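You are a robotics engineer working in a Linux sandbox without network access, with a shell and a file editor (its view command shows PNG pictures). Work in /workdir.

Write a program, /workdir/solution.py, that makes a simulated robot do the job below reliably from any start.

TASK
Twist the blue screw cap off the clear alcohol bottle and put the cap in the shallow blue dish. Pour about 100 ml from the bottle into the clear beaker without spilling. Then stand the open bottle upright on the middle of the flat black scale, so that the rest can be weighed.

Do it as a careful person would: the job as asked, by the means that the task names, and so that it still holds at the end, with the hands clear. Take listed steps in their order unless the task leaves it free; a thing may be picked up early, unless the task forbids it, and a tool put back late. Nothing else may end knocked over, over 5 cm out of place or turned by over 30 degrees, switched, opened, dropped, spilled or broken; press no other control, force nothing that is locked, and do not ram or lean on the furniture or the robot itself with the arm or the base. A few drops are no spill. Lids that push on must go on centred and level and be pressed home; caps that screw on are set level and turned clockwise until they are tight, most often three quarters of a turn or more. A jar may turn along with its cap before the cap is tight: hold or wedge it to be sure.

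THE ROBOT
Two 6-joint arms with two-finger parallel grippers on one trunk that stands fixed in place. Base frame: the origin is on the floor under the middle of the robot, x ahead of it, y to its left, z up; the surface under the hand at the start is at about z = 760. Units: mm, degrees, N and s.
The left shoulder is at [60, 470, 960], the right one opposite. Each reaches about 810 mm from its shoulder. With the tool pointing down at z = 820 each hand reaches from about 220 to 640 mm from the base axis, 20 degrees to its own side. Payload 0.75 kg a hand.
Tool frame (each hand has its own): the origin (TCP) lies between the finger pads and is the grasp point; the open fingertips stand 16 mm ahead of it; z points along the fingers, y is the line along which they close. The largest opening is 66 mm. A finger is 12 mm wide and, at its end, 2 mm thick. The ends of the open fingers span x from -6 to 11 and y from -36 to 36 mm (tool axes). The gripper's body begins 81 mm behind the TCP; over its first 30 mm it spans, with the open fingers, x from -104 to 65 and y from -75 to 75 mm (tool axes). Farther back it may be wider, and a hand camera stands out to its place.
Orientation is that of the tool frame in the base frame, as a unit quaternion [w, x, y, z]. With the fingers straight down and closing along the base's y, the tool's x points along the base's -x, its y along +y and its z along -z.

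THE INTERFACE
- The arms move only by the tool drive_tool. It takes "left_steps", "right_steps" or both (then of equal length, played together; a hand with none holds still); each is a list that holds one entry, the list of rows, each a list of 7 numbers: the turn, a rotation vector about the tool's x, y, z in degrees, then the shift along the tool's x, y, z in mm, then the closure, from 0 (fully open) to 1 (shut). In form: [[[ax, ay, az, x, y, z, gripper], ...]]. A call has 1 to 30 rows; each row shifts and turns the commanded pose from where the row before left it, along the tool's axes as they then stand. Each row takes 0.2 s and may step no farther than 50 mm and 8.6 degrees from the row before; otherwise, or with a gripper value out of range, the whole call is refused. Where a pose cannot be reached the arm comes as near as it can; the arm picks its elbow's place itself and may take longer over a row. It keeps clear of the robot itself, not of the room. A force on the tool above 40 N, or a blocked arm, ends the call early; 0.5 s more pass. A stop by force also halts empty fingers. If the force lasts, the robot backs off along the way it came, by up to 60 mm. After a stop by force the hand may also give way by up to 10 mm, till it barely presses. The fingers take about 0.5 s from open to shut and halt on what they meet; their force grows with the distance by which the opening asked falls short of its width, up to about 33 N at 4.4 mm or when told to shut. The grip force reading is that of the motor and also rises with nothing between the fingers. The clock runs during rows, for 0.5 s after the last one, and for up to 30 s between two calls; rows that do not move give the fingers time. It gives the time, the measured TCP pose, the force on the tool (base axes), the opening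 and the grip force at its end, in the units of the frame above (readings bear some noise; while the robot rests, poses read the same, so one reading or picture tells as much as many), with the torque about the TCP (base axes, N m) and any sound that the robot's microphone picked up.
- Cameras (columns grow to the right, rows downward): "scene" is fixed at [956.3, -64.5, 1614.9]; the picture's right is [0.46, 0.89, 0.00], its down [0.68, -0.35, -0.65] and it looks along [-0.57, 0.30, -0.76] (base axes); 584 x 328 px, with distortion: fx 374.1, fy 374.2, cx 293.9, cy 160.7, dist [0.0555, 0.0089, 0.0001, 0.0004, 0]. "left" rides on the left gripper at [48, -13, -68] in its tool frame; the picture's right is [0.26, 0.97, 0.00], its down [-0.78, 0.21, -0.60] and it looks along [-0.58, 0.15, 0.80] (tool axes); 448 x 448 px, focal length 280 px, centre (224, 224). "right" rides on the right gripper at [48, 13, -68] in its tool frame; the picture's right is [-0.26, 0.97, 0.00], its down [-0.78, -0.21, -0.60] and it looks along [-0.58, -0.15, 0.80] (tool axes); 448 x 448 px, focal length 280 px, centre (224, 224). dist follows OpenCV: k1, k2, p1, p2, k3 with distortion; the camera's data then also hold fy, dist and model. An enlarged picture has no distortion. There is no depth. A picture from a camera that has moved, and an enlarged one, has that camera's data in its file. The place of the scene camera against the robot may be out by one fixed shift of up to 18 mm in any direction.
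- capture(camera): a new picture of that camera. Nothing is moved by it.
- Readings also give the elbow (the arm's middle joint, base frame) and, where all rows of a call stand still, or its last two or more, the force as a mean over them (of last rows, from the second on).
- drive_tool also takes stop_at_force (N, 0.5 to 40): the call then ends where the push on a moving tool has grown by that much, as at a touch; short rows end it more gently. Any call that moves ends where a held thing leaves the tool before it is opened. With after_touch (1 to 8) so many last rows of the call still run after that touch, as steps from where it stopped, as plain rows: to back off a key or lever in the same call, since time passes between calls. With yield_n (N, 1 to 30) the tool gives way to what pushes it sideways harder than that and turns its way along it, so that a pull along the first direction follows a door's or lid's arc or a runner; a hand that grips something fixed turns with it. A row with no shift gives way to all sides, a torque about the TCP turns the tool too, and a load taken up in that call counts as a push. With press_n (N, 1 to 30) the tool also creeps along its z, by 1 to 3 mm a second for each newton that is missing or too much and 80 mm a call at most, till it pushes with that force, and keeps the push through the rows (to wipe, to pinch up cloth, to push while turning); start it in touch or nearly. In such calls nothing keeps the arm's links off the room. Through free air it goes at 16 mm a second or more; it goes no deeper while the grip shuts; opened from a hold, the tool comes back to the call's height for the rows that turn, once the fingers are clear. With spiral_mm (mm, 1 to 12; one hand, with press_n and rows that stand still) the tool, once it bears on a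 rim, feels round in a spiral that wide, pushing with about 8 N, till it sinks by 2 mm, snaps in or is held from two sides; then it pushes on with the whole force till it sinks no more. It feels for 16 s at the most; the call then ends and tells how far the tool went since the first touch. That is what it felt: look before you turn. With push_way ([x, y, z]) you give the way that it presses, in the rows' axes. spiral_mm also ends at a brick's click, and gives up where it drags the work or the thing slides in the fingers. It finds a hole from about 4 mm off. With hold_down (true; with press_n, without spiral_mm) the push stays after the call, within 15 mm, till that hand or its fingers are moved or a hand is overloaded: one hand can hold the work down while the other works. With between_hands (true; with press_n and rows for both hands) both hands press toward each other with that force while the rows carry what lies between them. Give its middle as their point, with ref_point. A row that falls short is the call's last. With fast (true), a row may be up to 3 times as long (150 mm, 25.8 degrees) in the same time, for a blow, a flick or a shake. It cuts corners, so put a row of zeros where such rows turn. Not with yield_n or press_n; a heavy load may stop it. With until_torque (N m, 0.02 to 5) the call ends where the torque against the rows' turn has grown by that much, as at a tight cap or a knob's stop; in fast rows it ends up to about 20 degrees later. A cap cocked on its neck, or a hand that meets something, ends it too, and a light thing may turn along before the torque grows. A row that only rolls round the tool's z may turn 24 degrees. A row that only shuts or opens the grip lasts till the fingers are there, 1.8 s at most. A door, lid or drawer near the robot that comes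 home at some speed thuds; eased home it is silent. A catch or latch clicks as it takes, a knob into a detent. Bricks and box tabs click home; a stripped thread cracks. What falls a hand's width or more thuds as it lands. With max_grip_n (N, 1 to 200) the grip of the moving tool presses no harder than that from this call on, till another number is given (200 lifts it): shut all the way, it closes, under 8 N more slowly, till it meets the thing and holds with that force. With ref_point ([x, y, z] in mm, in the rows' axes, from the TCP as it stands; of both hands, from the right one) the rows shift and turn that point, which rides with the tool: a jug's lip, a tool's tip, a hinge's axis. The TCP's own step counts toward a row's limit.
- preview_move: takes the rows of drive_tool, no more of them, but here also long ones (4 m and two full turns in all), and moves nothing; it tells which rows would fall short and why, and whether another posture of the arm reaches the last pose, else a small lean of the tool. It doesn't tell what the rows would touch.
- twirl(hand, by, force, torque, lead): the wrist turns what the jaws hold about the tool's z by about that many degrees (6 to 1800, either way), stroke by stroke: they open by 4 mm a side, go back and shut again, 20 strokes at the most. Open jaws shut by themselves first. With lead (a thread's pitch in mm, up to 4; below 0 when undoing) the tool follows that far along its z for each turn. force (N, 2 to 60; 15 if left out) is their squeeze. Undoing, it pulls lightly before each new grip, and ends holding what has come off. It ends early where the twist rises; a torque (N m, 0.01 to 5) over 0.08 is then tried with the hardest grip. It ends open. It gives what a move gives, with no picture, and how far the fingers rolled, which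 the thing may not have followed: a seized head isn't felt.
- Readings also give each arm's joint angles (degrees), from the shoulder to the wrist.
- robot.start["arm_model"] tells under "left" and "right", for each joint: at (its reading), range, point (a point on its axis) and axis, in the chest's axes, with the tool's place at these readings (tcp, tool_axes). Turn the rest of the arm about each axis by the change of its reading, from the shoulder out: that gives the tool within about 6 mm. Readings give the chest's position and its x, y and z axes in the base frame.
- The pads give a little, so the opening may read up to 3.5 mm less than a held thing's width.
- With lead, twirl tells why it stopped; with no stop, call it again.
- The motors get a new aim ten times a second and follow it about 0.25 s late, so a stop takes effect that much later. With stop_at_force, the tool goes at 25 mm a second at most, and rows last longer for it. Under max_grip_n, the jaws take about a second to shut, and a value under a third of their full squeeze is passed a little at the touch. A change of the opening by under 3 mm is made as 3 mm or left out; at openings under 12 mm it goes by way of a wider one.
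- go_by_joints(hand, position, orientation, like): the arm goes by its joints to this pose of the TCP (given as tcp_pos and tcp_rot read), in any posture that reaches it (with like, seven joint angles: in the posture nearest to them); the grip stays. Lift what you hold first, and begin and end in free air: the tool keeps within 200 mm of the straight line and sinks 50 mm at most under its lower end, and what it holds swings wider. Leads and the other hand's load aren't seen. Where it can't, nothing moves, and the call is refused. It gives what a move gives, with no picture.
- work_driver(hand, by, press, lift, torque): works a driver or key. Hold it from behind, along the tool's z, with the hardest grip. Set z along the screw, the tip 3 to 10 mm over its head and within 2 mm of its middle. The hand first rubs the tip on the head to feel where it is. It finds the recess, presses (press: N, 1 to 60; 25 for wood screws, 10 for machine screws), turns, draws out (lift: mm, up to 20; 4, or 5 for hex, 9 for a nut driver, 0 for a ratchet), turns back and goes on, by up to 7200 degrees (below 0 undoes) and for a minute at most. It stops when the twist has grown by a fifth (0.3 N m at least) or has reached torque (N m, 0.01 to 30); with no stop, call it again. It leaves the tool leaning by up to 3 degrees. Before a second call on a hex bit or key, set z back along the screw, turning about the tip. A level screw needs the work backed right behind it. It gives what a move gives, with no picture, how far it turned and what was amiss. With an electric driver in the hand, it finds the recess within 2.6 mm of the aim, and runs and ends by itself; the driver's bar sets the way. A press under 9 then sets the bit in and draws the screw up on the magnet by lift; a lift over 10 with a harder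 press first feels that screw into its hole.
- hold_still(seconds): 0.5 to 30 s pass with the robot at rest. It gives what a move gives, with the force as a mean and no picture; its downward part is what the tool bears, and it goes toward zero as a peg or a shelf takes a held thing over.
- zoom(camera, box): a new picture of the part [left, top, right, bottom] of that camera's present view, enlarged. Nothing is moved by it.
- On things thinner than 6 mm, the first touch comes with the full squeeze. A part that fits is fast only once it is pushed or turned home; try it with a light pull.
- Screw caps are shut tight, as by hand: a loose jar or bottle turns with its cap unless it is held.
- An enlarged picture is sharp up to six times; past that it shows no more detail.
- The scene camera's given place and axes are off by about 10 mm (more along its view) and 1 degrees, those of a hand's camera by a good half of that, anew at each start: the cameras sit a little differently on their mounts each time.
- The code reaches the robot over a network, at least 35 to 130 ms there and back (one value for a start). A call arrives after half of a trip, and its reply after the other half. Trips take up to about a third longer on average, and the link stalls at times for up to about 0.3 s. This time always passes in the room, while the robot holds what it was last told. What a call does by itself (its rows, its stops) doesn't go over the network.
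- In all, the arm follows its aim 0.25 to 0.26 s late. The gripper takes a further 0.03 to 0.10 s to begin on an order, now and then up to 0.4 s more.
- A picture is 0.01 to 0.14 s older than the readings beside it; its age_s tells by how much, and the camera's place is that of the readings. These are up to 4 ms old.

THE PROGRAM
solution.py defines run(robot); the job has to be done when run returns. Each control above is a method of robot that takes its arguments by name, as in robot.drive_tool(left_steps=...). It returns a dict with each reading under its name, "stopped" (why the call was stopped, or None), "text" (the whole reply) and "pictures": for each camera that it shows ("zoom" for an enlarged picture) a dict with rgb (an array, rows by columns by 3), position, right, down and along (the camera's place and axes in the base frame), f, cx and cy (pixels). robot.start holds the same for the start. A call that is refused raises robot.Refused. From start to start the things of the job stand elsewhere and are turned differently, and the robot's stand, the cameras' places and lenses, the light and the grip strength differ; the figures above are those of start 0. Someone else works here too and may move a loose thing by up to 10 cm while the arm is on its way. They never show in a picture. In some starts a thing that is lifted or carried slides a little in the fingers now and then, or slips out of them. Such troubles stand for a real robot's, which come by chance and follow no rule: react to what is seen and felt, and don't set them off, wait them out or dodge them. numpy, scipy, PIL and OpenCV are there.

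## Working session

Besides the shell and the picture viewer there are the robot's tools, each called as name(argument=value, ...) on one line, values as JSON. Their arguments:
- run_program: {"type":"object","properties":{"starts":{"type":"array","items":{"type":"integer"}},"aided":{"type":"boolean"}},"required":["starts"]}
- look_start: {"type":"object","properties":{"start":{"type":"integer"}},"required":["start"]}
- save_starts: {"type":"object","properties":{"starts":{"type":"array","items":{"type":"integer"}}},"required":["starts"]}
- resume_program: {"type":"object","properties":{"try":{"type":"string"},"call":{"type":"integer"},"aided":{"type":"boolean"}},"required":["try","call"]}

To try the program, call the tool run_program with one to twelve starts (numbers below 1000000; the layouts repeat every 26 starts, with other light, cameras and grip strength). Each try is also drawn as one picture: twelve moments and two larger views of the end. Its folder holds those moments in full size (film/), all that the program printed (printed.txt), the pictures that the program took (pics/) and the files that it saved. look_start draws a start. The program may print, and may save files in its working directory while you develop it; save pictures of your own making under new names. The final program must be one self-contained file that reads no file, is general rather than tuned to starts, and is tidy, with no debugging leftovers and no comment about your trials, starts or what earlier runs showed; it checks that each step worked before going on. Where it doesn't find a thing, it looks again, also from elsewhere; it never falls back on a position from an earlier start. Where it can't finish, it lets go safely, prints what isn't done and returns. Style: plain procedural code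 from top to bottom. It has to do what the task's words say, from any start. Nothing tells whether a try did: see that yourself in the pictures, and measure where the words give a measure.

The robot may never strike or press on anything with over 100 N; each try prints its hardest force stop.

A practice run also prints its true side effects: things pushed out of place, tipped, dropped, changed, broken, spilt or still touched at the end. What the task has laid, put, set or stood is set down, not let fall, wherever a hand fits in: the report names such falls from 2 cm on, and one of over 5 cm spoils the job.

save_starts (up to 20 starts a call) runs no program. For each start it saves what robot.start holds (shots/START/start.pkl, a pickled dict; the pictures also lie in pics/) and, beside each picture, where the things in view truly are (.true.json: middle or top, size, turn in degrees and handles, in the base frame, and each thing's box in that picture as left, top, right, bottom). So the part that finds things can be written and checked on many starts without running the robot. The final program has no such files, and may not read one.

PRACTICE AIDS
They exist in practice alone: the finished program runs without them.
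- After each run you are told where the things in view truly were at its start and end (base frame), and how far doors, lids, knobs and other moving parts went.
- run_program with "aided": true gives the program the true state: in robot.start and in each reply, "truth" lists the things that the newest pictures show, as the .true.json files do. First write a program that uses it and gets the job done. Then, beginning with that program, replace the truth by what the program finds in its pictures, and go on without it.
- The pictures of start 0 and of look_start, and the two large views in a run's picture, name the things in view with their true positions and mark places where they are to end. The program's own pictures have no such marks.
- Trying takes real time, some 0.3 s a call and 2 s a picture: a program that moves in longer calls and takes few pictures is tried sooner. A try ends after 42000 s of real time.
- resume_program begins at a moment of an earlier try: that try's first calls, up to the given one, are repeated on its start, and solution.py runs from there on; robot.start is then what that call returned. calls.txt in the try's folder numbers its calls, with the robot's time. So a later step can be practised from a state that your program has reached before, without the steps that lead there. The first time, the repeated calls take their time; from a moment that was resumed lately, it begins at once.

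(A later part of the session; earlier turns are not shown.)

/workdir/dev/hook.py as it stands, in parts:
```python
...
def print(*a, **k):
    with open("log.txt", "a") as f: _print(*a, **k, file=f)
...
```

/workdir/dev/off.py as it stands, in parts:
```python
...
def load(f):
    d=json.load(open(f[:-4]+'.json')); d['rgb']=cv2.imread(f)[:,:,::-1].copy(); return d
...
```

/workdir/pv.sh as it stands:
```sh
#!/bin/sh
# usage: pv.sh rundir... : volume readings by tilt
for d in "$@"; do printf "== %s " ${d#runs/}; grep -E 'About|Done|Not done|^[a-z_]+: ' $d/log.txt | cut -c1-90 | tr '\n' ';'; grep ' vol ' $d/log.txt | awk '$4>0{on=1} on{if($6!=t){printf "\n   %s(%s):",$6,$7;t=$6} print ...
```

```bash
cd /workdir; cat src/c_vision.py; cat src/d_look.py
```

```text
# ---------------------------------------------------------------- finding outlines in pictures

def project(pic, points):
    d = np.asarray(points, float) - pic["position"]
    depth = np.maximum(d @ pic["along"], 1.0)
    return np.stack([pic["f"] * (d @ pic["right"]) / depth + pic["cx"] - 0.5,
                     pic["f"] * (d @ pic["down"]) / depth + pic["cy"] - 0.5], -1)


def sample(image, pixels):
    flat = np.asarray(pixels, np.float32).reshape(-1, pixels.shape[-2], 2)
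    values = cv2.remap(image, flat, None, cv2.INTER_LINEAR, borderMode=cv2.BORDER_REPLICATE)
    return values.reshape(pixels.shape[:-1] + image.shape[2:])


def in_view(pic, pixels):
    """Which pixels are inside the picture and not behind the hand's own fingers."""
    return sample(pic["free"], pixels) > 0.9


def finger_corners(side, opening):
    """Along the outer and the inner edge of a finger, from its root to its tip and back."""
    corners = np.array([[13.52, 12.71, -10], [8.2, 1.93, 16], [-1.6, 0, 16], [-14.64, 3.54, -20]])
    return (corners + [0, opening / 2, 0]) * [1, side, 1]


def prepare(pic):
    """Add the colour channels that the outlines are searched in."""
    pic = dict(pic, **{k: np.asarray(pic[k], float) for k in ("position", "right", "down", "along")})
    red, green, blue = cv2.split(cv2.GaussianBlur(pic["rgb"].astype(np.float32), (0, 0), 0.8))
    grey = (red + green + blue) / 3
    broad = cv2.medianBlur(np.ascontiguousarray(pic["rgb"], np.uint8), 9).astype(np.float32)
    fine = 58 * np.linalg.norm(cv2.merge([red, green, blue]) - broad, axis=2) / (broad.mean(2) + 20)
    pic.update(grey=grey, blue=blue - green, navy=100 * (blue - green) / (green + 40), pale=blue,
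               tint=np.abs(green - red), glass=cv2.GaussianBlur(4 * np.sqrt(fine), (0, 0), 1.2),
               free=np.zeros_like(grey))
    pic["free"][2:-2, 2:-2] = 1
    return pic


def mask(pic, corners):
    """Leave out the part of the picture that a convex body covers."""
    hull = cv2.convexHull(project(pic, corners).astype(np.int32))
    cv2.fillConvexPoly(pic["free"], hull, 0)
    cv2.polylines(pic["free"], [hull], True, 0, int(pic["f"] / 35))


def mask_hand(pic, hand):
    pos, rot = pose(hand)
    for side in (-1, 1):
        a, b, c, d = finger_corners(side, width(hand))
        mask(pic, np.array([b + 2.2 * (a - b), b, c, c + 2.5 * (d - c), a + [-25, 40 * side, -60]]) @ rot.T + pos)
    if hand == "left" and holds(hand):
        cap = [CAP_R * heading(a) + UP * (TWIST_H - h) for a in range(0, 360, 20) for h in (CAP_LOW - 2, CAP_TOP)]
        mask(pic, np.array(cap) @ rot.T + pos)


# An outline is a list of strokes (points, tangents, normals, channel) in a thing's own frame, as seen
# from `eye`. The channel grows along the normal; "~grey" may go either way, "glass" is a thin streak.

def arc(eye, radius, height, part, brighter, channel, count=24):
    facing = np.arctan2(eye[1], eye[0])
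    half = np.arccos(min(radius / max(gap(eye, 0), 1e-6), 1))
    first, last = {"front": (-0.88 * half, 0.88 * half), "back": (half + 0.1, 2 * np.pi - half - 0.1),
                   "all": (0, 2 * np.pi * (1 - 1 / count))}[part]
    angle = facing + np.linspace(first, last, count)
    out = np.stack([np.cos(angle), np.sin(angle), 0 * angle], 1)
    normal = {"in": -out, "up": 0 * out + UP, "down": 0 * out - UP}[brighter]
    return [(radius * out + height * UP, np.cross(UP, out), normal, channel)] if last - first > 0.5 else []


def segment(a, b, normal, channel, count):
    a, b = np.asarray(a, float), np.asarray(b, float)
    return [(np.linspace(a, b, count), np.tile(unit(b - a), (count, 1)), np.tile(normal, (count, 1)), channel)]


def flanks(eye, radius, low, high, channel, count):
    strokes = []
    for side in (-1, 1) if gap(eye, 0) > 1.05 * radius else ():
        out = heading(azimuth_of(eye) + side * np.degrees(np.arccos(radius / gap(eye, 0))))
        strokes += segment(radius * out + low * UP, radius * out + high * UP, -out, channel, count)
    return strokes


def finger_outline(eye):
    strokes = []
    for side in (-1, 1):
        a, b, c, d = finger_corners(side, OPENING)
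        for p, q, normal, count in ((b, a, [1, 0.3 * side, 0.3], 20), (b - [0, 1.88 * side, 0], c, [0, -side, 0.3], 8),
                                    (c, d, [0, -side, 0], 20)):
            strokes += segment(p + 0.12 * (q - p), p + 0.88 * (q - p), normal, "grey", count)
    return strokes


def cap_outline(eye):
    top, ring = ("back", "front") if eye[2] > CAP_TOP else ("front", "back")
    return (flanks(eye, CAP_R, CAP_LOW + 2, CAP_TOP - 2, "blue", 8) + arc(eye, RING_R, RING_H, ring, "in", "blue")
            + arc(eye, CAP_R - 0.35, CAP_TOP, top, "in" if top == "back" else "down", "blue", 30))


def loose_cap_outline(eye):
    height = CAP_TOP - CAP_LOW
    return (flanks(eye, CAP_R, 2, height - 2, "navy", 6) + arc(eye, CAP_R, 0.5, "front", "in", "navy")
            + arc(eye, CAP_R - 0.35, height, "back", "in", "navy"))


def label_outline(eye):
    return (arc(eye, BODY_R, BAND_HIGH, "front", "down", "blue") + arc(eye, BODY_R, BAND_LOW, "front", "up", "blue")
            + flanks(eye, BODY_R, BAND_LOW + 2, BAND_HIGH - 2, "blue", 6)
            + arc(eye, BODY_R, LABEL_LOW, "front", "up", "grey", 12)
            + flanks(eye, BODY_R, LABEL_LOW + 4, BAND_LOW - 4, "~grey", 8))


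def bottle_outline(eye):
    return cap_outline(eye) + label_outline(eye)


def open_outline(eye):
    return arc(eye, RING_R, RING_H, "all", "in", "blue", 36) + label_outline(eye)


def dish_outline(eye):
    return arc(eye, DISH_R, DISH_H, "all", "in", "pale", 72)


def beaker_outline(eye):
    """The rim with its spout, whose far side shows only from steeply above, the wall and the foot."""
    angle = np.linspace(-np.pi, np.pi, 72, endpoint=False)
    out = np.stack([np.cos(angle), np.sin(angle), 0 * angle], 1)
    rim = out * (RIM_R + SPOUT * np.maximum(1 - np.abs(angle) / 0.42, 0))[:, None] + BEAKER_H * UP
    shows = (out @ heading(azimuth_of(eye)) > -0.45) | (eye[2] - BEAKER_H > 0.75 * gap(eye, 0))
    return ([(rim[shows], (np.roll(rim, -1, 0) - np.roll(rim, 1, 0))[shows], out[shows], "glass")]
            + flanks(eye, BEAKER_R, 5, BEAKER_H - 12, "glass", 16)
            + arc(eye, BEAKER_R, 1.8, "front", "in", "glass", 16))


def scale_outline(eye):
    strokes = []
    for out, half, across in ((LEVEL[0], SCALE_LONG / 2, SCALE_WIDE / 2), (LEVEL[1], SCALE_WIDE / 2, SCALE_LONG / 2)):
        for side in (out, -out):
            middle = half * side + UP * (SCALE_H - 1)
            way = np.cross(UP, side) * (across - 16)
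            strokes += segment(middle - way, middle + way, side, "tint", 24)
    for x, inward in ((DISPLAY_NEAR, LEVEL[0]), (DISPLAY_FAR, -LEVEL[0])):
        strokes += segment([x, -DISPLAY_HALF + 3, SCALE_H], [x, DISPLAY_HALF - 3, SCALE_H], inward, "grey", 20)
    for y in (-DISPLAY_HALF, DISPLAY_HALF):
        strokes += segment([DISPLAY_NEAR + 3, y, SCALE_H], [DISPLAY_FAR - 3, y, SCALE_H], [0, -y, 0], "grey", 10)
    return strokes


def strokes_in_picture(pic, outline, pos, rot):
    """The outline's points, their pixels, the normals in the picture and each point's channel."""
    strokes = outline(rot.T @ (pic["position"] - pos))
    points, tangents, normals = (np.vstack([s[i] for s in strokes]) for i in range(3))
    pixels, ahead, aside = (project(pic, p @ rot.T + pos) for p in (points, points + tangents, points + normals))
    across = (ahead - pixels)[:, ::-1] * [-1, 1]
    across /= np.linalg.norm(across, axis=1, keepdims=True) + 1e-9
    across *= np.where((across * (aside - pixels)).sum(1) < 0, -1, 1)[:, None]
    return points, pixels, across, np.concatenate([[s[3]] * len(s[0]) for s in strokes])


def nearest_edges(pic, channel, pixels, across, span):
    """How far along each normal the clearest edge within `span` lies, and how strong it is."""
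    steps = np.arange(-span, span + 0.01, 0.5)
    at = pixels[:, None] + steps[:, None] * across[:, None]
    image, half = pic[channel.strip("~")], 0.5 * across[:, None]
    if channel == "glass":
        strength = sample(image, at) - (sample(image, at + 9 * half) + sample(image, at - 9 * half)) / 2
        strength = cv2.blur(strength, (1, 3)) * 1.5
    else:
        strength = sample(image, at + half) - sample(image, at - half)
    strength = np.abs(strength) if channel[0] == "~" else strength
    peak = np.clip(np.argmax(strength * (1 - 0.4 * (steps / span) ** 2), 1), 1, len(steps) - 2)
    a, b, c = (strength[np.arange(len(peak)), peak + i] for i in (-1, 0, 1))
    return steps[peak] + 0.5 * np.clip((a - c) / (2 * np.minimum(a - 2 * b + c, -1e-6)), -1, 1), b


def fit(pic, outline, pos, rot, span, shift_by, lean):
    """Move and lean the outline onto the picture's edges; "match" is the share of its seen points that lie on one."""
    pivot = np.vstack([s[0] for s in outline(rot.T @ (pic["position"] - pos))]).mean(0)

    def placed(x):
        leaned = rot @ turn(x[3:])
        return pos + rot @ pivot + x[:3] - leaned @ pivot, leaned

    x = np.zeros(6)
    for reach in (span, 0.6 * span, max(0.35 * span, 3), 2):
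        points, pixels, across, channels = strokes_in_picture(pic, outline, *placed(x))
        shift, strength = np.zeros((2, len(points)))
        for channel in set(channels):
            some = channels == channel
            shift[some], strength[some] = nearest_edges(pic, channel, pixels[some], across[some], reach)
        seen = in_view(pic, pixels)
        found = seen & (strength > 2)
        edges = pixels + shift[:, None] * across

        def misses(x):
            p, r = placed(x)
            return ((project(pic, points @ r.T + p) - edges) * across).sum(1)[found]

        def cost(x, soft=max(reach / 5, 0.5)):
            miss = misses(x)
            return np.r_[miss / (1 + (miss / soft) ** 2) ** 0.4, x[:3] / shift_by, x[3:5] / lean, x[5] / 30]

        x = least_squares(cost, x).x
    hits = np.abs(misses(x)) < np.where(channels[found] == "glass", 1.5, 1.0)
    return Sighting(*placed(x), hits.sum() / max(seen.sum(), 0.6 * len(seen)))


def edge_map(pic, channel, blur):
    """Gradients of a channel, softly cut off so that faint and strong edges count nearly alike."""
    image = cv2.GaussianBlur(pic[channel.strip("~")], (0, 0), blur)
    if channel == "glass":
        peak = image - cv2.GaussianBlur(image, (0, 0), 3 * blur)
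        return peak / np.hypot(peak, 1) * pic["free"]
    slope = np.dstack([cv2.Sobel(image, cv2.CV_32F, 1, 0), cv2.Sobel(image, cv2.CV_32F, 0, 1)]) * blur / 8
    return slope / np.sqrt((slope ** 2).sum(2, keepdims=True) + 2.0 ** 2) * pic["free"][..., None]


def locate(pic, outline, pos, rot=LEVEL, wide=30.0, deep=30.0, lean=4.0, turns=((0, 0, 0),), standing=False):
    """Search a thing within `wide` (along the table if `standing`) and `deep` along the line of sight, and fit it."""
    middle = np.vstack([s[0] for s in outline(rot.T @ (pic["position"] - pos))]).mean(0)
    sight = pos + rot @ middle - pic["position"]
    pixel = np.linalg.norm(sight) / pic["f"]
    step = max(2.5 * pixel, wide / 28)
    side = np.arange(-wide, wide + step / 2, step)
    shifts = np.stack(np.meshgrid(side, side, np.linspace(-deep, deep, 3 if standing else 5)), -1).reshape(-1, 3)
    shifts = shifts @ np.vstack([(LEVEL if standing else swing(UP, unit(sight)).T)[:2], unit(sight)])
    tried = [(pos + rot @ (UP - turn(t)[:, 2]) * middle[2], rot @ turn(t)) for t in turns]
    maps, scores = {}, np.zeros((len(tried), len(shifts)))
    for score, (foot, axes) in zip(scores, tried):
        points, _, across, channels = strokes_in_picture(pic, outline, foot, axes)
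        for channel in set(channels):
            some = np.flatnonzero(channels == channel)[::2]
            if channel not in maps:
                maps[channel] = edge_map(pic, channel, 0.6 * step / pixel)
            value = sample(maps[channel], project(pic, points[some] @ axes.T + foot + shifts[:, None]))
            value = value if channel == "glass" else (value * across[some]).sum(2)
            score += (np.abs(value) - 0.3 if channel[0] == "~" else value).sum(1)
    fits = []
    while len(fits) < 4 or (len(fits) < 10 and max(f.match for f in fits) < 0.5):
        i, j = np.unravel_index(np.argmax(scores), scores.shape)
        fits.append(fit(pic, outline, tried[i][0] + shifts[j], tried[i][1], 3.5 * step / pixel, deep / 2, lean))
        scores[:, np.linalg.norm(shifts - shifts[j], axis=1) < 4 * step] = -np.inf
    return max(fits, key=lambda f: f.match)


# ---------------------------------------------------------------- looking

# For each thing: its outline, the height to look at, half its size, the turns to try, the match that counts
THINGS = {"bottle": (bottle_outline, 130, 90, (0,), 0.55),
          "open bottle": (open_outline, 115, 90, (0,), 0.5),
          "cap": (loose_cap_outline, 8, 25, (0,), 0.75),
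          "dish": (dish_outline, DISH_H, 70, (0,), 0.65),
          "beaker": (beaker_outline, 55, 60, range(0, 360, 30), 0.68),
          "scale": (scale_outline, SCALE_H, 140, range(0, 360, 10), 0.6)}
TILES = [np.array([x, y, TABLE]) for y in (0, -200, 200) for x in (570, 370)]


def carrier(camera):
    return pose(camera) if camera in SHOULDER else (np.zeros(3), LEVEL)


def note_cameras(pictures):
    """Keep each camera's geometry relative to what carries it."""
    for camera, pic in pictures.items():
        pos, rot = carrier(camera)
        axes = {k: rot.T @ pic[k] for k in ("right", "down", "along")}
        me.view[camera] = dict(pic, position=rot.T @ (pic["position"] - pos), **axes)


def picture(camera, centre=None, half=0.0):
    """A new picture; given a centre, it is enlarged to `half` mm around that point."""
    if centre is None:
        pic = prepare(me.robot.capture(camera=camera)["pictures"][camera])
    else:
        view, (pos, rot) = me.view[camera], carrier(camera)
        centre, size = rot.T @ (centre - pos), np.array(view["rgb"].shape[1::-1])
        span = int(np.clip(view["f"] * half / np.linalg.norm(centre - view["position"]), size[1] / 12, size[1] / 2))
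        middle = np.clip(project(view, centre), span, size - span).astype(int)
        box = np.r_[middle - span, middle + span].tolist()
        pic = prepare(me.robot.zoom(camera=camera, box=box)["pictures"]["zoom"])
    if camera in me.mount_error:
        pic["position"] = pic["position"] + pose(camera)[1] @ me.mount_error[camera]
        mask_hand(pic, camera)
    return pic


def calibrate(hand):
    """Learn from its own open fingers, seen against the room, where a hand's camera truly sits."""
    for azimuth, pitch in ((0, 28), (15, 20), (-15, 35), (30, 28)):
        park(hand, azimuth * MIRROR[hand], pitch)
        pic = picture(hand)
        pos, rot = pose(hand)
        fingers = locate(pic, finger_outline, pos, rot, wide=25, deep=18, lean=0.01)
        if fingers.match > 0.9:
            me.mount_error[hand] = rot.T @ (pos - fingers.pos)
            me.view[hand]["position"] = rot.T @ (pic["position"] - fingers.pos)
            return
    raise Trouble(f"the {hand} camera does not see its fingers")


def look(pic, outline, before, wide, lean=0.05, enough=0.5):
    """See a thing again, near to where it was. A wide search, as after a long move, is widened and tries leans too."""
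    leans = range(-10, 11, 5) if wide > 20 and lean > 1 else (0,)
    turns = [(x, y, 0) for x in leans for y in leans]
    for span in (wide, wide + 35) if wide > 20 else (wide,):
        seen = locate(pic, outline, before.pos, before.rot, span, 0.7 * span, lean, turns)
        if seen.match > enough:
            return seen
    raise Trouble(f"the {outline.__name__.removesuffix('_outline')} is no longer where it was seen")


def viewpoint(target, azimuth, pitch, distance):
    """The left tool's pose for looking at `target` in this direction and from this far."""
    frame = pointing(azimuth, pitch)
    rot = frame @ swing(unit(PAST_CAP if holds("left") else PAST_FINGERS), UP)
    return target - distance * frame[:, 2] - rot @ me.view["left"]["position"], rot


def look_from_above(target):
    azimuth = azimuth_of(target - SHOULDER["left"])
    for pitch in range(55, 15, -3):
        pos, rot = viewpoint(target, azimuth, pitch, (LOOKOUT_H - target[2]) / np.sin(np.radians(pitch)))
        if reachable("left", pos, rot, spare=20):
            return jump("left", pos, rot)
    raise Trouble("the left hand can't reach a place to look from")


def spot(camera, name, near, wide):
    """Search one picture for a thing that stands on the table."""
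    outline, height, half, yaws, _ = THINGS[name]
    pic, turns = picture(camera, near + UP * height, half + wide), [UP * yaw for yaw in yaws]
    ground, lean = (LEVEL, 0.5) if camera == "scene" else (me.ground, 2)
    seen = locate(pic, outline, near, ground, wide, 25, lean, turns, standing=True)
    if abs(seen.pos[2] - TABLE) > 55 or seen.rot[2, 2] < 0.975:
        return Sighting(near, LEVEL, 0)
    if camera == "scene":
        sight = seen.pos - pic["position"]
        seen = seen._replace(pos=seen.pos - sight * (seen.pos[2] - TABLE) / sight[2])
    if name == "beaker" and gap(seen.pos, (held_bottle() if holds("right") else me.seen["bottle"]).pos) < 50:
        return Sighting(near, LEVEL, 0)  # the bottle is just as wide and as clear
    return seen


def hints(name):
    """Places to look for a thing: where it was, where the fixed camera sees it, then all over the table."""
    if name in me.seen:
        yield me.seen[name].pos, 60
        yield me.seen[name].pos, 115
    for seen in sorted((spot("scene", name, tile, 115) for tile in TILES), key=lambda s: -s.match)[:2]:
        if seen.match > 0.5:
            yield seen.pos, 60
    for tile in TILES:
        yield tile, 115


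def find(name):
    """Bring the left camera over a thing and see it from there."""
    _, height, _, _, enough = THINGS[name]
    for near, wide in hints(name):
        look_from_above(near + UP * height)
        seen = spot("left", name, near, wide)
        if seen.match > 0.7 * enough and gap(seen.pos, near) > 45:
            look_from_above(seen.pos + UP * height)
            seen = spot("left", name, seen.pos, 30)
        if seen.match > enough:
            me.seen[name], me.ground = seen, swing(UP, seen.rot[:, 2])
            return seen
    raise Trouble(f"the {name} is not to be seen")


def survey():
    for hand in ("right", "left"):
        if hand not in me.mount_error:
            calibrate(hand)
    for name in ("bottle", "dish", "beaker", "scale"):
        find(name)
    me.done.add("find")
```

```bash
cd /workdir; ls /tmp/series.pkl; cat dev/lev11.py; python3 - <<'E'
import pickle
S=pickle.load(open('/tmp/series.pkl','rb'))
print(type(S), len(S))
for k,v in (S.items() if isinstance(S,dict) else enumerate(S)):
    print(k, end=': ')
    print(' '.join(f"{t%100:.1f}/{n:.0f}{a}" for t,o,n,a in v if o>0 or n>0) if not isinstance(v[0],(int,float)) else v)
E
```

```text
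/tmp/series.pkl
exec(open('/workdir/dev/lev.py').read())
D={}
for n in G:
    r='runs/'+n.replace('/','_start'); c=case(r); L_=open(r+'/log.txt').read().split('\n'); out=[]
    for k,t,v in c.V:
        p=c.get(k); picture=lambda *a: p
        nxt=next(l for l in L_ if l.startswith('#') and int(l[1:].split()[0])>k)
        kind='T' if 'go run_in' in nxt and int(nxt[1:].split()[0])==k+1 else 'B' if ' go ' in nxt and int(nxt[1:].split()[0])==k+1 else 'h'
        out.append((t,v,volume_in(c.beaker),kind))
    D[n]=out; f=next(i for i,o in enumerate(out) if o[1]>0)
    print(n,G[n],' '.join(f"{o[2]:.0f}{o[3]}" for o in out[f-1:]))
pickle.dump(D,open('/tmp/series.pkl','wb'))
<class 'dict'> 34
038/100: 71.8/0h 73.1/16T 74.1/29T 75.0/32h 76.3/45T 77.3/52T 78.2/60T 79.2/68h 80.5/78h 81.7/0B 86.2/81B
038/101: 69.8/18h 71.0/33T 71.8/35T 72.7/43T 73.6/44h 74.7/61h 75.9/0T 76.7/0T 77.8/86h 79.0/105B 83.5/102B
038/104: 82.2/16h 83.4/0T 84.3/0T 85.2/35T 86.0/49T 86.9/55h 88.1/107B 92.4/73B 94.5/73T 95.4/73T 96.3/76h 97.4/79B 1.8/79B
038/105: 82.7/19h 83.9/21T 84.8/29T 85.8/40T 86.8/48T 87.6/55h 88.8/73h 90.0/78T 90.9/86h 92.1/96B 96.7/94B
038/108: 77.5/0h 78.6/27h 79.7/28T 80.7/31T 81.7/35T 82.5/40T 83.3/62T 84.2/71h 85.4/87B 89.8/90B
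038/110: 84.2/12T 85.2/13T 86.2/12T 87.2/12T 88.2/13T 89.2/12T 90.2/12T 91.2/12T 92.2/12T 93.3/23h 94.6/12T 95.6/0T 96.7/31T 97.8/29T 98.8/41h 0.1/97T 1.2/52T 2.4/68h 3.7/0h 4.9/93h 6.2/86B 11.0/86B
038/111: 79.2/18h 80.3/0T 81.2/27T 82.1/33T 83.1/0T 83.9/50h 85.1/75h 86.2/0T 87.1/80B 91.4/82B
038/112: 72.0/0h 73.2/26T 74.0/0T 74.9/33T 75.8/43T 76.6/46h 77.8/61h 79.0/71T 79.9/67T 80.8/77B 85.3/85B
041/113: 5.7/0h 6.8/31T 7.7/40T 8.5/48h 9.7/56T 10.5/65T 11.3/78h 12.4/94B 16.7/92B
041/114: 88.5/23h 89.8/29T 90.8/44h 92.0/0h 93.3/56T 94.2/47T 95.2/63T 96.2/76T 97.1/88B 1.8/98B
041/115: 71.1/68T 71.9/24h 73.1/43h 74.3/34T 75.4/50T 76.3/57T 77.1/66h 78.3/81h 79.5/86B 83.8/88B
041/116: 99.8/18h 1.1/39T 2.1/40T 3.2/49T 4.2/57h 5.5/81h 6.8/82h 8.1/84B 12.7/84B
041/117: 77.9/0h 79.1/67T 79.9/27h 81.0/37T 81.8/39T 82.7/47h 83.8/0h 84.9/75T 85.7/60T 86.6/72T 87.4/84h 88.5/101B 93.2/105B
041/118: 86.5/22T 87.4/29h 88.7/49T 89.6/57T 90.5/62h 91.8/81h 93.0/86h 94.2/99B 98.8/94B
041/119: 82.2/16h 83.3/29T 84.2/0T 85.0/39T 85.8/49T 86.8/60h 87.9/80h 89.1/87T 89.9/100h 91.0/102B 95.3/101B
041/120: 74.8/25h 75.9/43h 77.0/51h 78.1/0T 78.9/55T 79.8/56T 80.6/65h 81.7/87B 86.0/88B
041/121: 72.7/16h 73.9/34h 75.0/44T 75.9/0T 76.7/48T 77.6/51T 78.5/64h 79.6/0h 80.8/100B 85.1/96B
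041/123: 78.3/21T 79.2/23h 80.4/31T 81.3/50T 82.2/45T 83.1/63h 84.3/77B 88.7/79B
041/124: 84.5/19h 85.8/27T 86.8/32T 87.7/0T 88.7/59h 89.9/66h 91.2/67T 92.2/114T 93.1/90h 94.3/103B 99.0/105B
042/118: 87.1/38h 88.3/78h 89.6/77h 90.8/86T 91.7/82h 92.9/95B 97.6/86B
042/122: 37.9/32h 39.1/56h 40.2/71T 41.0/69T 42.0/82h 43.2/99B 47.7/101B
042/123: 33.5/23T 34.4/0h 35.6/0h 36.8/71h 38.0/71h 39.2/83h 40.4/73B 44.6/72B
043/200: 90.1/14h 91.4/24T 92.3/27T 93.3/41T 94.3/0T 95.3/0T 96.3/58T 97.5/0h 98.8/84B 3.3/79B
043/201: 78.3/54T 79.2/0h 80.4/27T 81.4/30h 82.6/0T 83.5/0T 84.4/50T 85.3/0T 86.4/0h 87.6/69B 92.0/73B
043/202: 79.7/133h 81.0/35h 82.3/31T 83.3/41T 84.3/50T 85.2/65h 86.6/68h 87.8/69T 88.8/0B 93.4/83B
043/203: 95.7/0h 97.0/0T 98.0/44T 99.0/47T 0.1/61h 1.4/73h 2.7/75B 7.2/76B 9.5/76T 10.5/75T 11.5/78h 12.9/80h 14.5/80T 15.5/83B 20.1/84B
043/204: 86.1/26h 87.3/25h 88.5/36T 89.5/40T 90.4/37T 91.3/45h 92.5/61h 93.7/58T 94.6/69T 95.6/75B 0.0/82B
043/205: 93.0/18h 94.2/29T 95.2/33T 96.1/44T 97.0/54T 98.0/69h 99.2/82h 0.4/94B 4.9/90B
043/206: 82.9/135T 83.8/0h 85.1/29h 86.3/35T 87.4/36T 88.3/51T 89.3/59T 90.2/65h 91.4/0h 92.7/82B 97.1/94B
043/207: 86.7/20h 88.0/24h 89.3/34T 90.3/31T 91.3/43T 92.3/133h 93.7/61T 94.7/63T 95.7/75h 97.1/85B 1.9/93B
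043/208: 92.1/0h 93.3/0h 94.5/0h 95.7/46T 96.7/41T 97.6/0T 98.5/63T 99.4/75T 0.4/95B 5.0/97B
043/209: 85.2/17T 86.1/22T 87.0/31h 88.3/40T 89.2/54T 90.2/61h 91.4/71h 92.6/75T 93.6/77T 94.5/89h 95.7/103B 0.4/105B
043/210: 89.3/21h 90.5/33T 91.4/39T 92.3/47T 93.2/58h 94.4/78h 95.5/87h 96.7/92B 1.1/92B
043/211: 79.0/14T 79.8/25h 81.0/48h 82.2/58h 83.4/60T 84.3/60T 85.1/66T 86.0/73h 87.2/93B 91.7/99B
```

```bash
cd /workdir; ./pv.sh runs/046_start*; sed -n 1,40p dev/lev.py
```

```text
== 046_start212 About 105 ml are in the beaker.;Done.;
   70.5(70.7): 111 0 136 0 0 126 20 20 7 0 9 10 9
   73.5(74.1): 15 18 41 22 27 31 26 27 34 36 27 28 29
   76.5(76.8): 37 40 44 45 46 48 50 51 52
   79.5(80.1): 63 74 79 83 84 86 89 89 90
   80.2(80.6): 95 95 97
   80.6(80.9): 101 114 105 114
== 046_start213 About 99 ml are in the beaker.;Done.;
   73.5(73.8): 14 23 29 31 35 33 32 33
   76.5(77.1): 48 51 56 60 60 71 73 73 67 72 69 69 69
   78.5(78.7): 75 81 82 85 85 88 89 90
   79.1(79.3): 101 98 99 99
== 046_start214 About 97 ml are in the beaker.;Done.;
   67.5(67.6): 51 0 0 13 0 0 48 0 0 14 0 0 12 14 107 7
   70.5(70.9): 29 33 26 31 30 29
   73.5(73.7): 132 0 46 48 51 132 58 58 58
   76.1(76.5): 0 0 0 0 88 0 88 92 92 92
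   76.6(77.3): 90 96 100 97 98
== 046_start215 About 95 ml are in the beaker.;Done.;
   73.5(74.1): 26 39 45 44 43
   76.5(76.6): 56 0 69 73 77 73 73 78 78 80
   77.8(77.9): 85 88 91 93 94 94
   78.2(78.3): 97 97 95 95 95
== 046_start216 About 99 ml are in the beaker.;Done.;
   67.5(67.3): 101 22 0 0 0 0 0 133 0 0 16 0 60 18 0 0
   69.0(69.0): 5 0 0 0 22 18 22 23 23
   72.0(71.9): 31 34 31 34 37 39 42 41 41
   75.0(75.6): 56 57 67 81 68 73 73 63 73 75 77 78 78
   76.3(76.7): 83 84 85
   77.4(77.6): 93 97 99 99 99
== 046_start217 About 98 ml are in the beaker.;Done.;
   72.0(71.9): 26 39 41 0 52 52 50
   75.0(74.9): 63 66 73 75 77 79 82 84 85 86 86
   75.9(75.3): 88 87 84 84 88 89 90
   76.5(76.6): 95 98 99 98 99
== 046_start218 About 96 ml are in the beaker.;Done.;
   73.5(73.4): 24 0 26 30 35 34 37 39 40 39
   76.5(76.3): 46 59 0 66 65 71 71 73
   78.3(78.5): 83 0 90 97 99 96 96
== 046_start219 About 99 ml are in the beaker.;Done.;
   72.0(72.1): 19 92 33 33 34
   75.0(75.0): 45 0 51 59 60 64 62 61 65 65 66
   77.2(76.9): 69 77 77 78
   78.6(78.1): 90 94 97 99 99 99
exec(open('/workdir/dev/off.py').read())
import re
def vols(r): return [(int(m[1]),float(m[2]),float(m[3])) for m in re.finditer(r'#(\d+) vol t=([\d.]+) (\d+)',open(r+'/log.txt').read())]
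def case(r):
    """beaker fit, empty picture, list of pictures"""
    S=[s for s in sees(r,who=('see_beaker',))]
    if not S or not vols(r): return None
    s=S[-1]; raw=pic_of(r,s.call); corr=s.pic['position']-np.array(raw['position'])
    def get(c):
        p=pic_of(r,c); p['position']=np.array(p['position'])+corr; return prepare(p)
    V=vols(r); calls=[int(l.split()[0]) for l in open(r+'/calls.txt') if l.split()[-1]=='zoom']
    e=calls[calls.index(V[0][0])-1]
    return SimpleNamespace(r=r,name=r[5:].replace('_start','/'),beaker=s.res,see=s,empty=get(e),get=get,V=V)
def unroll(pic,b,levels,rad=32.6,img=None,angles=np.arange(-180,180,2)):
    near=azimuth_of(b.rot.T@(pic['position']-b.pos))
    ring=np.array([rad*heading(near+a) for a in angles])
    pts=(ring+levels[:,None,None]*UP)@b.rot.T+b.pos
    return sample(pic['rgb'].astype(np.float32) if img is None else img,project(pic,pts))
G=dict(zip("038/100 038/101 038/104 038/105 038/108 038/110 038/111 038/112 041/113 041/114 041/115 041/116 041/117 041/118 041/119 041/120 041/121 041/123 041/124 042/118 042/122 042/123 043/200 043/201 043/202 043/203 043/204 043/205 043/206 043/207 043/208 043/209 043/210 043/211".split(),
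 494-np.array([412,393,415,403,406,408,412,410,402,397,406,411,389,402,395,407,400,415,390,401,399,422,416,421,412,411,411,406,402,402,398,389,403,397])))
```

```bash
cd /workdir; cat > dev/lev12.py <<'E'
import pickle, numpy as np, itertools
S=pickle.load(open('/tmp/series.pkl','rb'))
G=dict(zip("038/100 038/101 038/104 038/105 038/108 038/110 038/111 038/112 041/113 041/114 041/115 041/116 041/117 041/118 041/119 041/120 041/121 041/123 041/124 042/118 042/122 042/123 043/200 043/201 043/202 043/203 043/204 043/205 043/206 043/207 043/208 043/209 043/210 043/211".split(),
 494-np.array([412,393,415,403,406,408,412,410,402,397,406,411,389,402,395,407,400,415,390,401,399,422,416,421,412,411,411,406,402,402,398,389,403,397])))
D={}
for n,v in S.items():
    tilt=48; wet=False; out=[]
    for t,o,r,a in v:
        out.append((t,tilt,r)); wet|=o>0
        if a=='T': tilt+=1.3 if wet else 2.5
        if a=='B': break
    if n in('038/104','043/203'): g=v[len(out)][2]
    else: g=G[n]
    D[n]=(out,g)
def est(out,k,c,p,forget,sd,cap,zero,trace=False):
    on=np.arange(48,95,0.05); V=np.zeros_like(on); M=np.zeros_like(on); t0=out[0][0]; tr=[]
    for t,tilt,r in out:
        for _ in range(4):
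            V+= (t-t0)/4*10*(np.maximum(k*(tilt-on)-V,0)/c)**p
        t0=t
        M=forget*M+(np.minimum(((r-V)/sd)**2,cap) if r>0 else zero*(V>16))
        b=np.argmin(M+1e-6*V); tr.append(V[b])
    q=10*(np.maximum(k*(tilt-on[b])-V[b],0)/c)**p
    return (V[b],q,tr) if trace else V[b]
if __name__=='__main__':
  res=[]
  for k,c,p,forget in itertools.product((10,12,14),(20,30,45,60),(1,1.5),(1,0.85,0.7,0.5)):
    e=np.array([g-est(out,k,c,p,forget,6,4,1) for n,(out,g) in D.items() if n[:3]!='042'])
    res.append((e.std(),e.mean(),np.abs(e-e.mean()).max(),k,c,p,forget))
  for r in sorted(res)[:25]: print(np.round(r,2))
  k,c,p,forget=sorted(res)[0][3:]
  for n,(out,g) in D.items():
    v,q,tr=est(out,k,c,p,forget,6,4,1,True); print(n,g,round(g-v),round(q,1),out[-1][1],' '.join(f"{o[2]:.0f}>{x:.0f}" for o,x in zip(out,tr) if x>0 or o[2]>0))
E
python3 dev/lev12.py
```

```text
[ 3.19  1.83  7.06 12.   20.    1.5   0.85]
[ 3.38  1.21  7.69 12.   20.    1.    0.85]
[ 3.4   2.29  7.53 12.   20.    1.5   0.7 ]
[ 3.45  1.02  8.03 12.   30.    1.5   0.85]
[ 3.48  1.08  8.47 14.   20.    1.5   0.7 ]
[ 3.48  1.59  7.3  12.   20.    1.    0.7 ]
[ 3.5   0.2   9.35 14.   20.    1.5   0.85]
[ 3.56  1.51  7.35 12.   30.    1.5   0.7 ]
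[ 3.64 -0.44 10.32 14.   20.    1.    0.85]
[ 3.7  -0.4   9.63 14.   30.    1.5   0.85]
[ 3.76  0.21  7.51 14.   20.    1.    0.7 ]
[ 3.79  0.21  7.45 14.   30.    1.5   0.7 ]
[ 3.99  3.77  9.22 10.   20.    1.5   0.7 ]
[ 4.04  5.16  9.89 10.   20.    1.5   0.85]
[ 4.07  3.35  9.03 10.   20.    1.    0.7 ]
[ 4.09  0.6   8.52 12.   30.    1.    0.85]
[ 4.13  3.22  8.86 10.   30.    1.5   0.7 ]
[ 4.17  1.16  7.8  12.   30.    1.    0.7 ]
[ 4.17  4.56 11.22 10.   20.    1.    0.85]
[ 4.23 -1.13 10.39 14.   45.    1.5   0.85]
[ 4.24  1.16  7.92 12.   45.    1.5   0.7 ]
[ 4.31 -0.11  9.38 14.   45.    1.5   0.7 ]
[ 4.35 -0.04  9.18 14.   30.    1.    0.7 ]
[ 4.46  2.84  8.96 10.   30.    1.    0.7 ]
[ 4.49 -0.97 10.98 14.   30.    1.    0.85]
038/100 82 -5 1.9 76.99999999999999 16>16 29>28 32>37 45>44 52>54 60>65 68>77 78>84 0>87
038/101 101 2 3.3 79.49999999999999 18>18 33>30 35>38 43>48 44>63 61>62 0>66 0>74 86>88 105>99
038/104 73.24800000000006 3 4.2 75.69999999999999 16>16 0>25 0>35 35>38 49>50 55>62 107>70
038/105 91 -1 2.9 79.49999999999999 19>19 21>23 29>32 40>43 48>55 55>64 73>73 78>77 86>86 96>92
038/108 88 3 4.3 79.49999999999999 27>25 28>29 31>36 35>44 40>47 62>61 71>76 87>85
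038/110 86 1 0.9 78.29999999999998 12>0 13>13 12>12 12>12 13>17 12>12 12>12 12>12 12>12 23>26 12>35 0>46 31>29 29>44 41>42 97>49 52>56 68>70 0>76 93>84 86>85
038/111 82 1 6.2 76.99999999999999 18>18 0>27 27>26 33>38 0>53 50>58 75>75 0>79 80>81
038/112 84 0 8.3 78.29999999999998 26>23 0>33 33>39 43>43 46>54 61>62 71>68 67>74 77>84
041/113 92 3 4.5 78.19999999999999 31>31 40>41 48>51 56>58 65>68 78>78 94>89
041/114 97 5 9.2 79.49999999999999 23>23 29>31 44>43 0>49 56>54 47>62 63>68 76>81 88>92
041/115 88 3 2.2 76.89999999999999 68>68 24>24 43>40 34>40 50>50 57>61 66>71 81>81 86>85
041/116 83 -1 1.0 76.89999999999999 18>18 39>34 40>42 49>54 57>63 81>75 82>82 84>84
041/117 105 7 4.6 80.79999999999998 67>67 27>28 37>36 39>43 47>53 0>61 75>68 60>75 72>76 84>87 101>98
041/118 92 2 1.2 78.1 22>22 29>34 49>48 57>58 62>68 81>78 86>83 99>90
041/119 99 -2 3.3 79.49999999999999 16>16 29>28 0>39 39>45 49>52 60>65 80>76 87>81 100>95 102>101
041/120 87 3 4.6 79.39999999999999 25>25 43>40 51>47 0>50 55>56 56>65 65>73 87>84
041/121 94 -5 2.3 78.19999999999999 16>16 34>30 44>39 0>48 48>54 51>57 64>69 0>77 100>99
041/123 79 3 4.1 74.39999999999999 21>21 23>23 31>31 50>46 45>55 63>65 77>76
041/124 104 5 3.6 79.49999999999999 19>19 27>28 32>35 0>48 59>62 66>68 67>70 114>79 90>91 103>99
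042/118 93 -1 2.7 79.3 38>38 78>49 77>80 86>84 82>88 95>94
042/122 95 0 3.6 80.6 32>32 56>51 71>66 69>70 82>84 99>95
042/123 72 -4 0.6 73.0 23>23 0>48 0>61 71>70 71>72 83>77 73>76
043/200 78 -5 3.1 75.79999999999998 14>14 24>23 27>30 41>42 0>57 0>73 58>88 0>106 84>83
043/201 73 7 3.6 76.99999999999999 54>54 0>83 27>24 30>33 0>39 0>49 50>55 0>70 0>87 69>66
043/202 82 -1 5.4 78.19999999999999 133>133 35>35 31>34 41>42 50>53 65>66 68>73 69>75 0>83
043/203 75.86400000000006 0 1.7 76.89999999999999 44>44 47>52 61>63 73>73 75>76
043/204 83 2 7.6 76.99999999999999 26>26 25>29 36>35 40>42 37>54 45>68 61>59 58>60 69>69 75>81
043/205 88 1 2.0 78.19999999999999 18>18 29>28 33>37 44>48 54>59 69>74 82>82 94>87
043/206 92 6 2.0 78.19999999999999 135>135 0>162 29>24 35>34 36>38 51>52 59>64 65>75 0>83 82>86
043/207 92 4 3.0 79.49999999999999 20>20 24>26 34>32 31>37 43>48 133>62 61>68 63>72 75>82 85>88
043/208 96 3 9.0 81.99999999999999 46>46 41>47 0>58 63>62 75>77 95>93
043/209 105 4 3.6 80.69999999999999 17>17 22>27 31>36 40>41 54>55 61>65 71>73 75>75 77>83 89>93 103>101
043/210 91 5 1.3 76.89999999999999 21>21 33>32 39>41 47>52 58>64 78>74 87>80 92>86
043/211 97 5 4.0 79.39999999999999 14>14 25>28 48>44 58>53 60>57 60>63 66>72 73>84 93>92
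```

```bash
cd /workdir; cat > dev/lev13.py <<'E'
import numpy as np, itertools
def sim(rng,STEP,HEAD,END,LEAD,zero,cap,forget,topup=None):
    k=rng.uniform(10.5,14); on=rng.uniform(65,74); c=rng.uniform(16,30); miss=rng.choice([.05,.15,.25,.5],p=[.3,.35,.25,.1])
    V=0.; tilt=48.; low=0; poured=0
    if topup: V=poured=topup; tilt=on+V/k+1-3; poured+=rng.normal(.7,1.9)
    ons=np.arange(100,48,-.05); A=np.zeros(len(ons)); M=np.zeros(len(ons)); step=STEP; n=0; true=tilt; peak=0
    while True:
        tilt+=step; dt=rng.uniform(.85,1.1); old=true; true=tilt+rng.normal(0,.2) if step>0 else true
        for i in range(10):
            q=10*(max(k*((old if i<2 else true)-on)-V,0)/c)**1.5; V+=q*dt/10; low+=dt/10*(0<q<3); peak=max(peak,q)
        r=0 if V<15 or rng.random()<miss else V+rng.normal(0,5)
        if rng.random()<(.25 if 3<V<20 else .04 if V>=20 else 0): r=rng.uniform(50,136)
        for _ in range(4):
            Q=10*(np.maximum(12*(tilt-ons)-A,0)/20)**1.5; A+=np.minimum(Q,60)*dt/4
        T=poured+A
        M=forget*M+(np.minimum(((r-T)/6)**2,cap) if r>16 else zero*(T>20))
        b=np.argmin(M); n+=1
        if T[b]+LEAD*Q[b]>=100 or tilt>95: return V+.5*q,low,peak,q
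        step=np.clip(ons[b]+(min(T[b]+HEAD,100+END)-poured)/12-tilt,0,STEP)
for P in [(1.5,30,10,1,3,10,.85),(1.5,30,10,1,2,6,.85),(1.5,30,10,1,1,4,.85),(1.5,30,10,1,3,8,.85),(1.5,30,10,1,3,6,.85),(1.5,30,10,1,2,6,.95),(1.2,30,10,1,2,6,.85),(1.2,25,10,1,2,6,.85),(1.0,30,10,1,2,6,.85),(1.2,30,15,1,2,6,.85),(1.2,30,10,1,3,6,.85),(1.2,30,10,1,1.5,4,.85)]:
    rng=np.random.default_rng(0); R=np.array([sim(rng,*P) for _ in range(400)]); e=R[:,0]
    T=np.array([sim(rng,*P,topup=89) for _ in range(100)])[:,0]
    print(P,f"mean {e.mean():.1f} sd {e.std():.1f} pct {np.percentile(e,[0,1,5,95,99,100]).round()} low {R[:,1].mean():.1f} peak {R[:,2].mean():.0f} endq {R[:,3].mean():.1f} topup {np.percentile(T,[5,50,95]).round()}")
E
python3 dev/lev13.py
```

```text
(1.5, 30, 10, 1, 3, 10, 0.85) mean 83.7 sd 35.9 pct [  5.   5.   9. 109. 126. 171.] low 0.6 peak 21 endq 9.0 topup [ 89. 101. 121.]
(1.5, 30, 10, 1, 2, 6, 0.85) mean 89.3 sd 31.2 pct [  5.   6.  12. 110. 120. 225.] low 0.7 peak 22 endq 9.1 topup [ 89. 101. 119.]
(1.5, 30, 10, 1, 1, 4, 0.85) mean 77.7 sd 38.8 pct [  5.   5.   8. 109. 114. 120.] low 0.6 peak 20 endq 8.8 topup [ 89. 101. 119.]
(1.5, 30, 10, 1, 3, 8, 0.85) mean 95.2 sd 21.9 pct [  5.   8.  21. 109. 115. 160.] low 0.6 peak 23 endq 9.3 topup [ 89.  98. 117.]
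(1.5, 30, 10, 1, 3, 6, 0.85) mean 99.9 sd 15.6 pct [ 16.  22.  92. 111. 145. 193.] low 0.6 peak 23 endq 9.5 topup [ 89. 100. 116.]
(1.5, 30, 10, 1, 2, 6, 0.95) mean 96.6 sd 19.3 pct [  6.  11.  81. 109. 112. 172.] low 0.6 peak 23 endq 9.2 topup [ 89.  99. 116.]
(1.2, 30, 10, 1, 2, 6, 0.85) mean 96.5 sd 19.9 pct [  9.  13.  36. 108. 114. 223.] low 0.8 peak 21 endq 9.2 topup [ 89.  97. 118.]
(1.2, 25, 10, 1, 2, 6, 0.85) mean 98.6 sd 19.8 pct [  7.  18.  92. 108. 115. 347.] low 0.8 peak 19 endq 7.7 topup [ 89.  99. 120.]
(1.0, 30, 10, 1, 2, 6, 0.85) mean 98.4 sd 15.4 pct [ 12.  19.  91. 109. 113. 139.] low 1.0 peak 20 endq 8.4 topup [ 89. 101. 117.]
(1.2, 30, 15, 1, 2, 6, 0.85) mean 99.3 sd 19.9 pct [  7.  14.  87. 113. 120. 227.] low 0.8 peak 22 endq 10.5 topup [ 89. 100. 121.]
(1.2, 30, 10, 1, 3, 6, 0.85) mean 100.0 sd 13.1 pct [ 14.  22.  92. 110. 139. 179.] low 0.8 peak 22 endq 9.4 topup [ 89.  98. 118.]
(1.2, 30, 10, 1, 1.5, 4, 0.85) mean 99.1 sd 13.3 pct [ 16.  19.  92. 109. 117. 200.] low 0.8 peak 22 endq 9.3 topup [ 89. 100. 115.]
```

```bash
cd /workdir; cat > dev/lev13.py <<'E'
import numpy as np, itertools
def sim(rng,STEP,HEAD,END,LEAD,zero,cap,forget,wet,aim=100):
    k=rng.uniform(10.5,14); on=rng.uniform(65,74); c=rng.uniform(16,30); miss=rng.choice([.05,.15,.25,.5],p=[.3,.35,.25,.1])
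    V=0.; brink=48.; low=0; poured=0; peak=0; rounds=0
    while poured<92:
        rounds+=1; tilt=brink; bias=rng.normal(0,.3)
        ons=np.arange(100,47,-.05); A=np.zeros(len(ons)); M=np.minimum(((ons-brink)/.5)**2,4); step=STEP; true=48
        while True:
            tilt+=step; dt=rng.uniform(.85,1.1); old=true; true=tilt+bias+rng.normal(0,.2) if step>0 else true
            for i in range(10):
                q=10*(max(k*((old if i<2 else true)-on)-V,0)/c)**1.5; V+=q*dt/10; low+=dt/10*(0<q<3); peak=max(peak,q)
            r=0 if V<15 or rng.random()<miss else V+rng.normal(0,5)
            if rng.random()<(.25 if 3<V<20 else .04 if V>=20 else 0): r=rng.uniform(50,136)
            for _ in range(4):
                Q=10*(np.maximum(12*(tilt-ons)-A,0)/20)**1.5; A+=np.minimum(Q,60)*dt/4
            T=poured+A
            if r>16: M=forget*M+np.minimum(((r-T)/6)**2,cap)+wet*(T<3)
            else: M=M+zero*(T>20)
            b=np.argmin(M)
            if T[b]+LEAD*Q[b]>=(aim if rounds==1 else 100) or tilt>95: break
            step=np.clip(ons[b]+(min(T[b]+HEAD,100+END)-poured)/12-tilt,0,STEP)
        V+=.5*q; new=V+rng.normal(.7,1.9); brink=ons[b]+(A[b]+.5*Q[b])/12; poured=new if V>15 else 0
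    return V,low,peak,q,rounds
for P in [(1.5,30,10,1,3,6,.85,10),(1.2,30,10,1,3,6,.85,10),(1.2,30,10,1,2,6,.85,10),(1.2,30,10,1,2,6,.85,20),(1.2,25,8,1,2,6,.85,20),(1.2,25,8,1.2,2,6,.85,20),(1.2,25,8,1.2,2,4,.85,20),(1.2,25,8,1.2,1,4,.85,20),(1.2,25,8,1.2,2,6,.95,20),(1.,25,8,1.2,2,6,.9,20),(1.2,25,5,1.2,2,6,.9,20),(1.5,25,8,1.2,2,6,.9,20)]:
    rng=np.random.default_rng(0); R=np.array([sim(rng,*P) for _ in range(500)]); e=R[:,0]
    T=np.array([sim(rng,*P,aim=85) for _ in range(100)])[:,0]
    print(P,f"mean {e.mean():.1f} sd {e.std():.1f} pct {np.percentile(e,[0,1,5,95,99,100]).round()} low {R[:,1].mean():.1f} peak {R[:,2].mean():.0f} endq {R[:,3].mean():.1f} 2nd {np.mean(R[:,4]>1):.2f} topup {np.percentile(T,[5,50,95]).round()}")
E
python3 dev/lev13.py
```

```text
(1.5, 30, 10, 1, 3, 6, 0.85, 10) mean 101.3 sd 7.7 pct [ 91.  93.  94. 109. 114. 217.] low 0.6 peak 23 endq 9.3 2nd 0.05 topup [ 91.  99. 109.]
(1.2, 30, 10, 1, 3, 6, 0.85, 10) mean 101.0 sd 5.3 pct [ 92.  92.  94. 109. 112. 152.] low 0.8 peak 22 endq 9.2 2nd 0.04 topup [ 91. 101. 109.]
(1.2, 30, 10, 1, 2, 6, 0.85, 10) mean 100.2 sd 4.4 pct [ 90.  92.  94. 108. 110. 120.] low 0.8 peak 22 endq 9.2 2nd 0.07 topup [ 93. 101. 109.]
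(1.2, 30, 10, 1, 2, 6, 0.85, 20) mean 100.8 sd 6.5 pct [ 91.  92.  94. 108. 113. 202.] low 0.8 peak 22 endq 9.2 2nd 0.07 topup [ 93. 102. 109.]
(1.2, 25, 8, 1, 2, 6, 0.85, 20) mean 100.4 sd 4.2 pct [ 91.  93.  94. 107. 110. 137.] low 0.8 peak 19 endq 7.0 2nd 0.06 topup [ 92. 100. 107.]
(1.2, 25, 8, 1.2, 2, 6, 0.85, 20) mean 99.7 sd 4.2 pct [ 88.  91.  93. 106. 111. 122.] low 0.8 peak 19 endq 7.4 2nd 0.08 topup [ 92.  99. 109.]
(1.2, 25, 8, 1.2, 2, 4, 0.85, 20) mean 99.9 sd 4.5 pct [ 91.  92.  94. 107. 111. 133.] low 0.8 peak 18 endq 7.6 2nd 0.07 topup [ 92.  99. 106.]
(1.2, 25, 8, 1.2, 1, 4, 0.85, 20) mean 100.0 sd 4.3 pct [ 89.  92.  94. 107. 110. 119.] low 0.8 peak 18 endq 7.5 2nd 0.15 topup [ 92. 100. 110.]
(1.2, 25, 8, 1.2, 2, 6, 0.95, 20) mean 100.0 sd 4.4 pct [ 90.  92.  93. 107. 111. 121.] low 0.8 peak 19 endq 7.6 2nd 0.08 topup [ 91.  99. 107.]
(1.0, 25, 8, 1.2, 2, 6, 0.9, 20) mean 99.7 sd 4.8 pct [ 88.  91.  93. 108. 111. 134.] low 1.0 peak 18 endq 7.6 2nd 0.08 topup [ 92. 100. 107.]
(1.2, 25, 5, 1.2, 2, 6, 0.9, 20) mean 101.0 sd 5.4 pct [ 88.  92.  94. 108. 112. 173.] low 0.9 peak 19 endq 5.0 2nd 0.04 topup [ 92. 100. 106.]
(1.5, 25, 8, 1.2, 2, 6, 0.9, 20) mean 99.6 sd 4.3 pct [ 90.  92.  93. 106. 110. 129.] low 0.7 peak 21 endq 7.6 2nd 0.15 topup [ 92.  98. 106.]
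```

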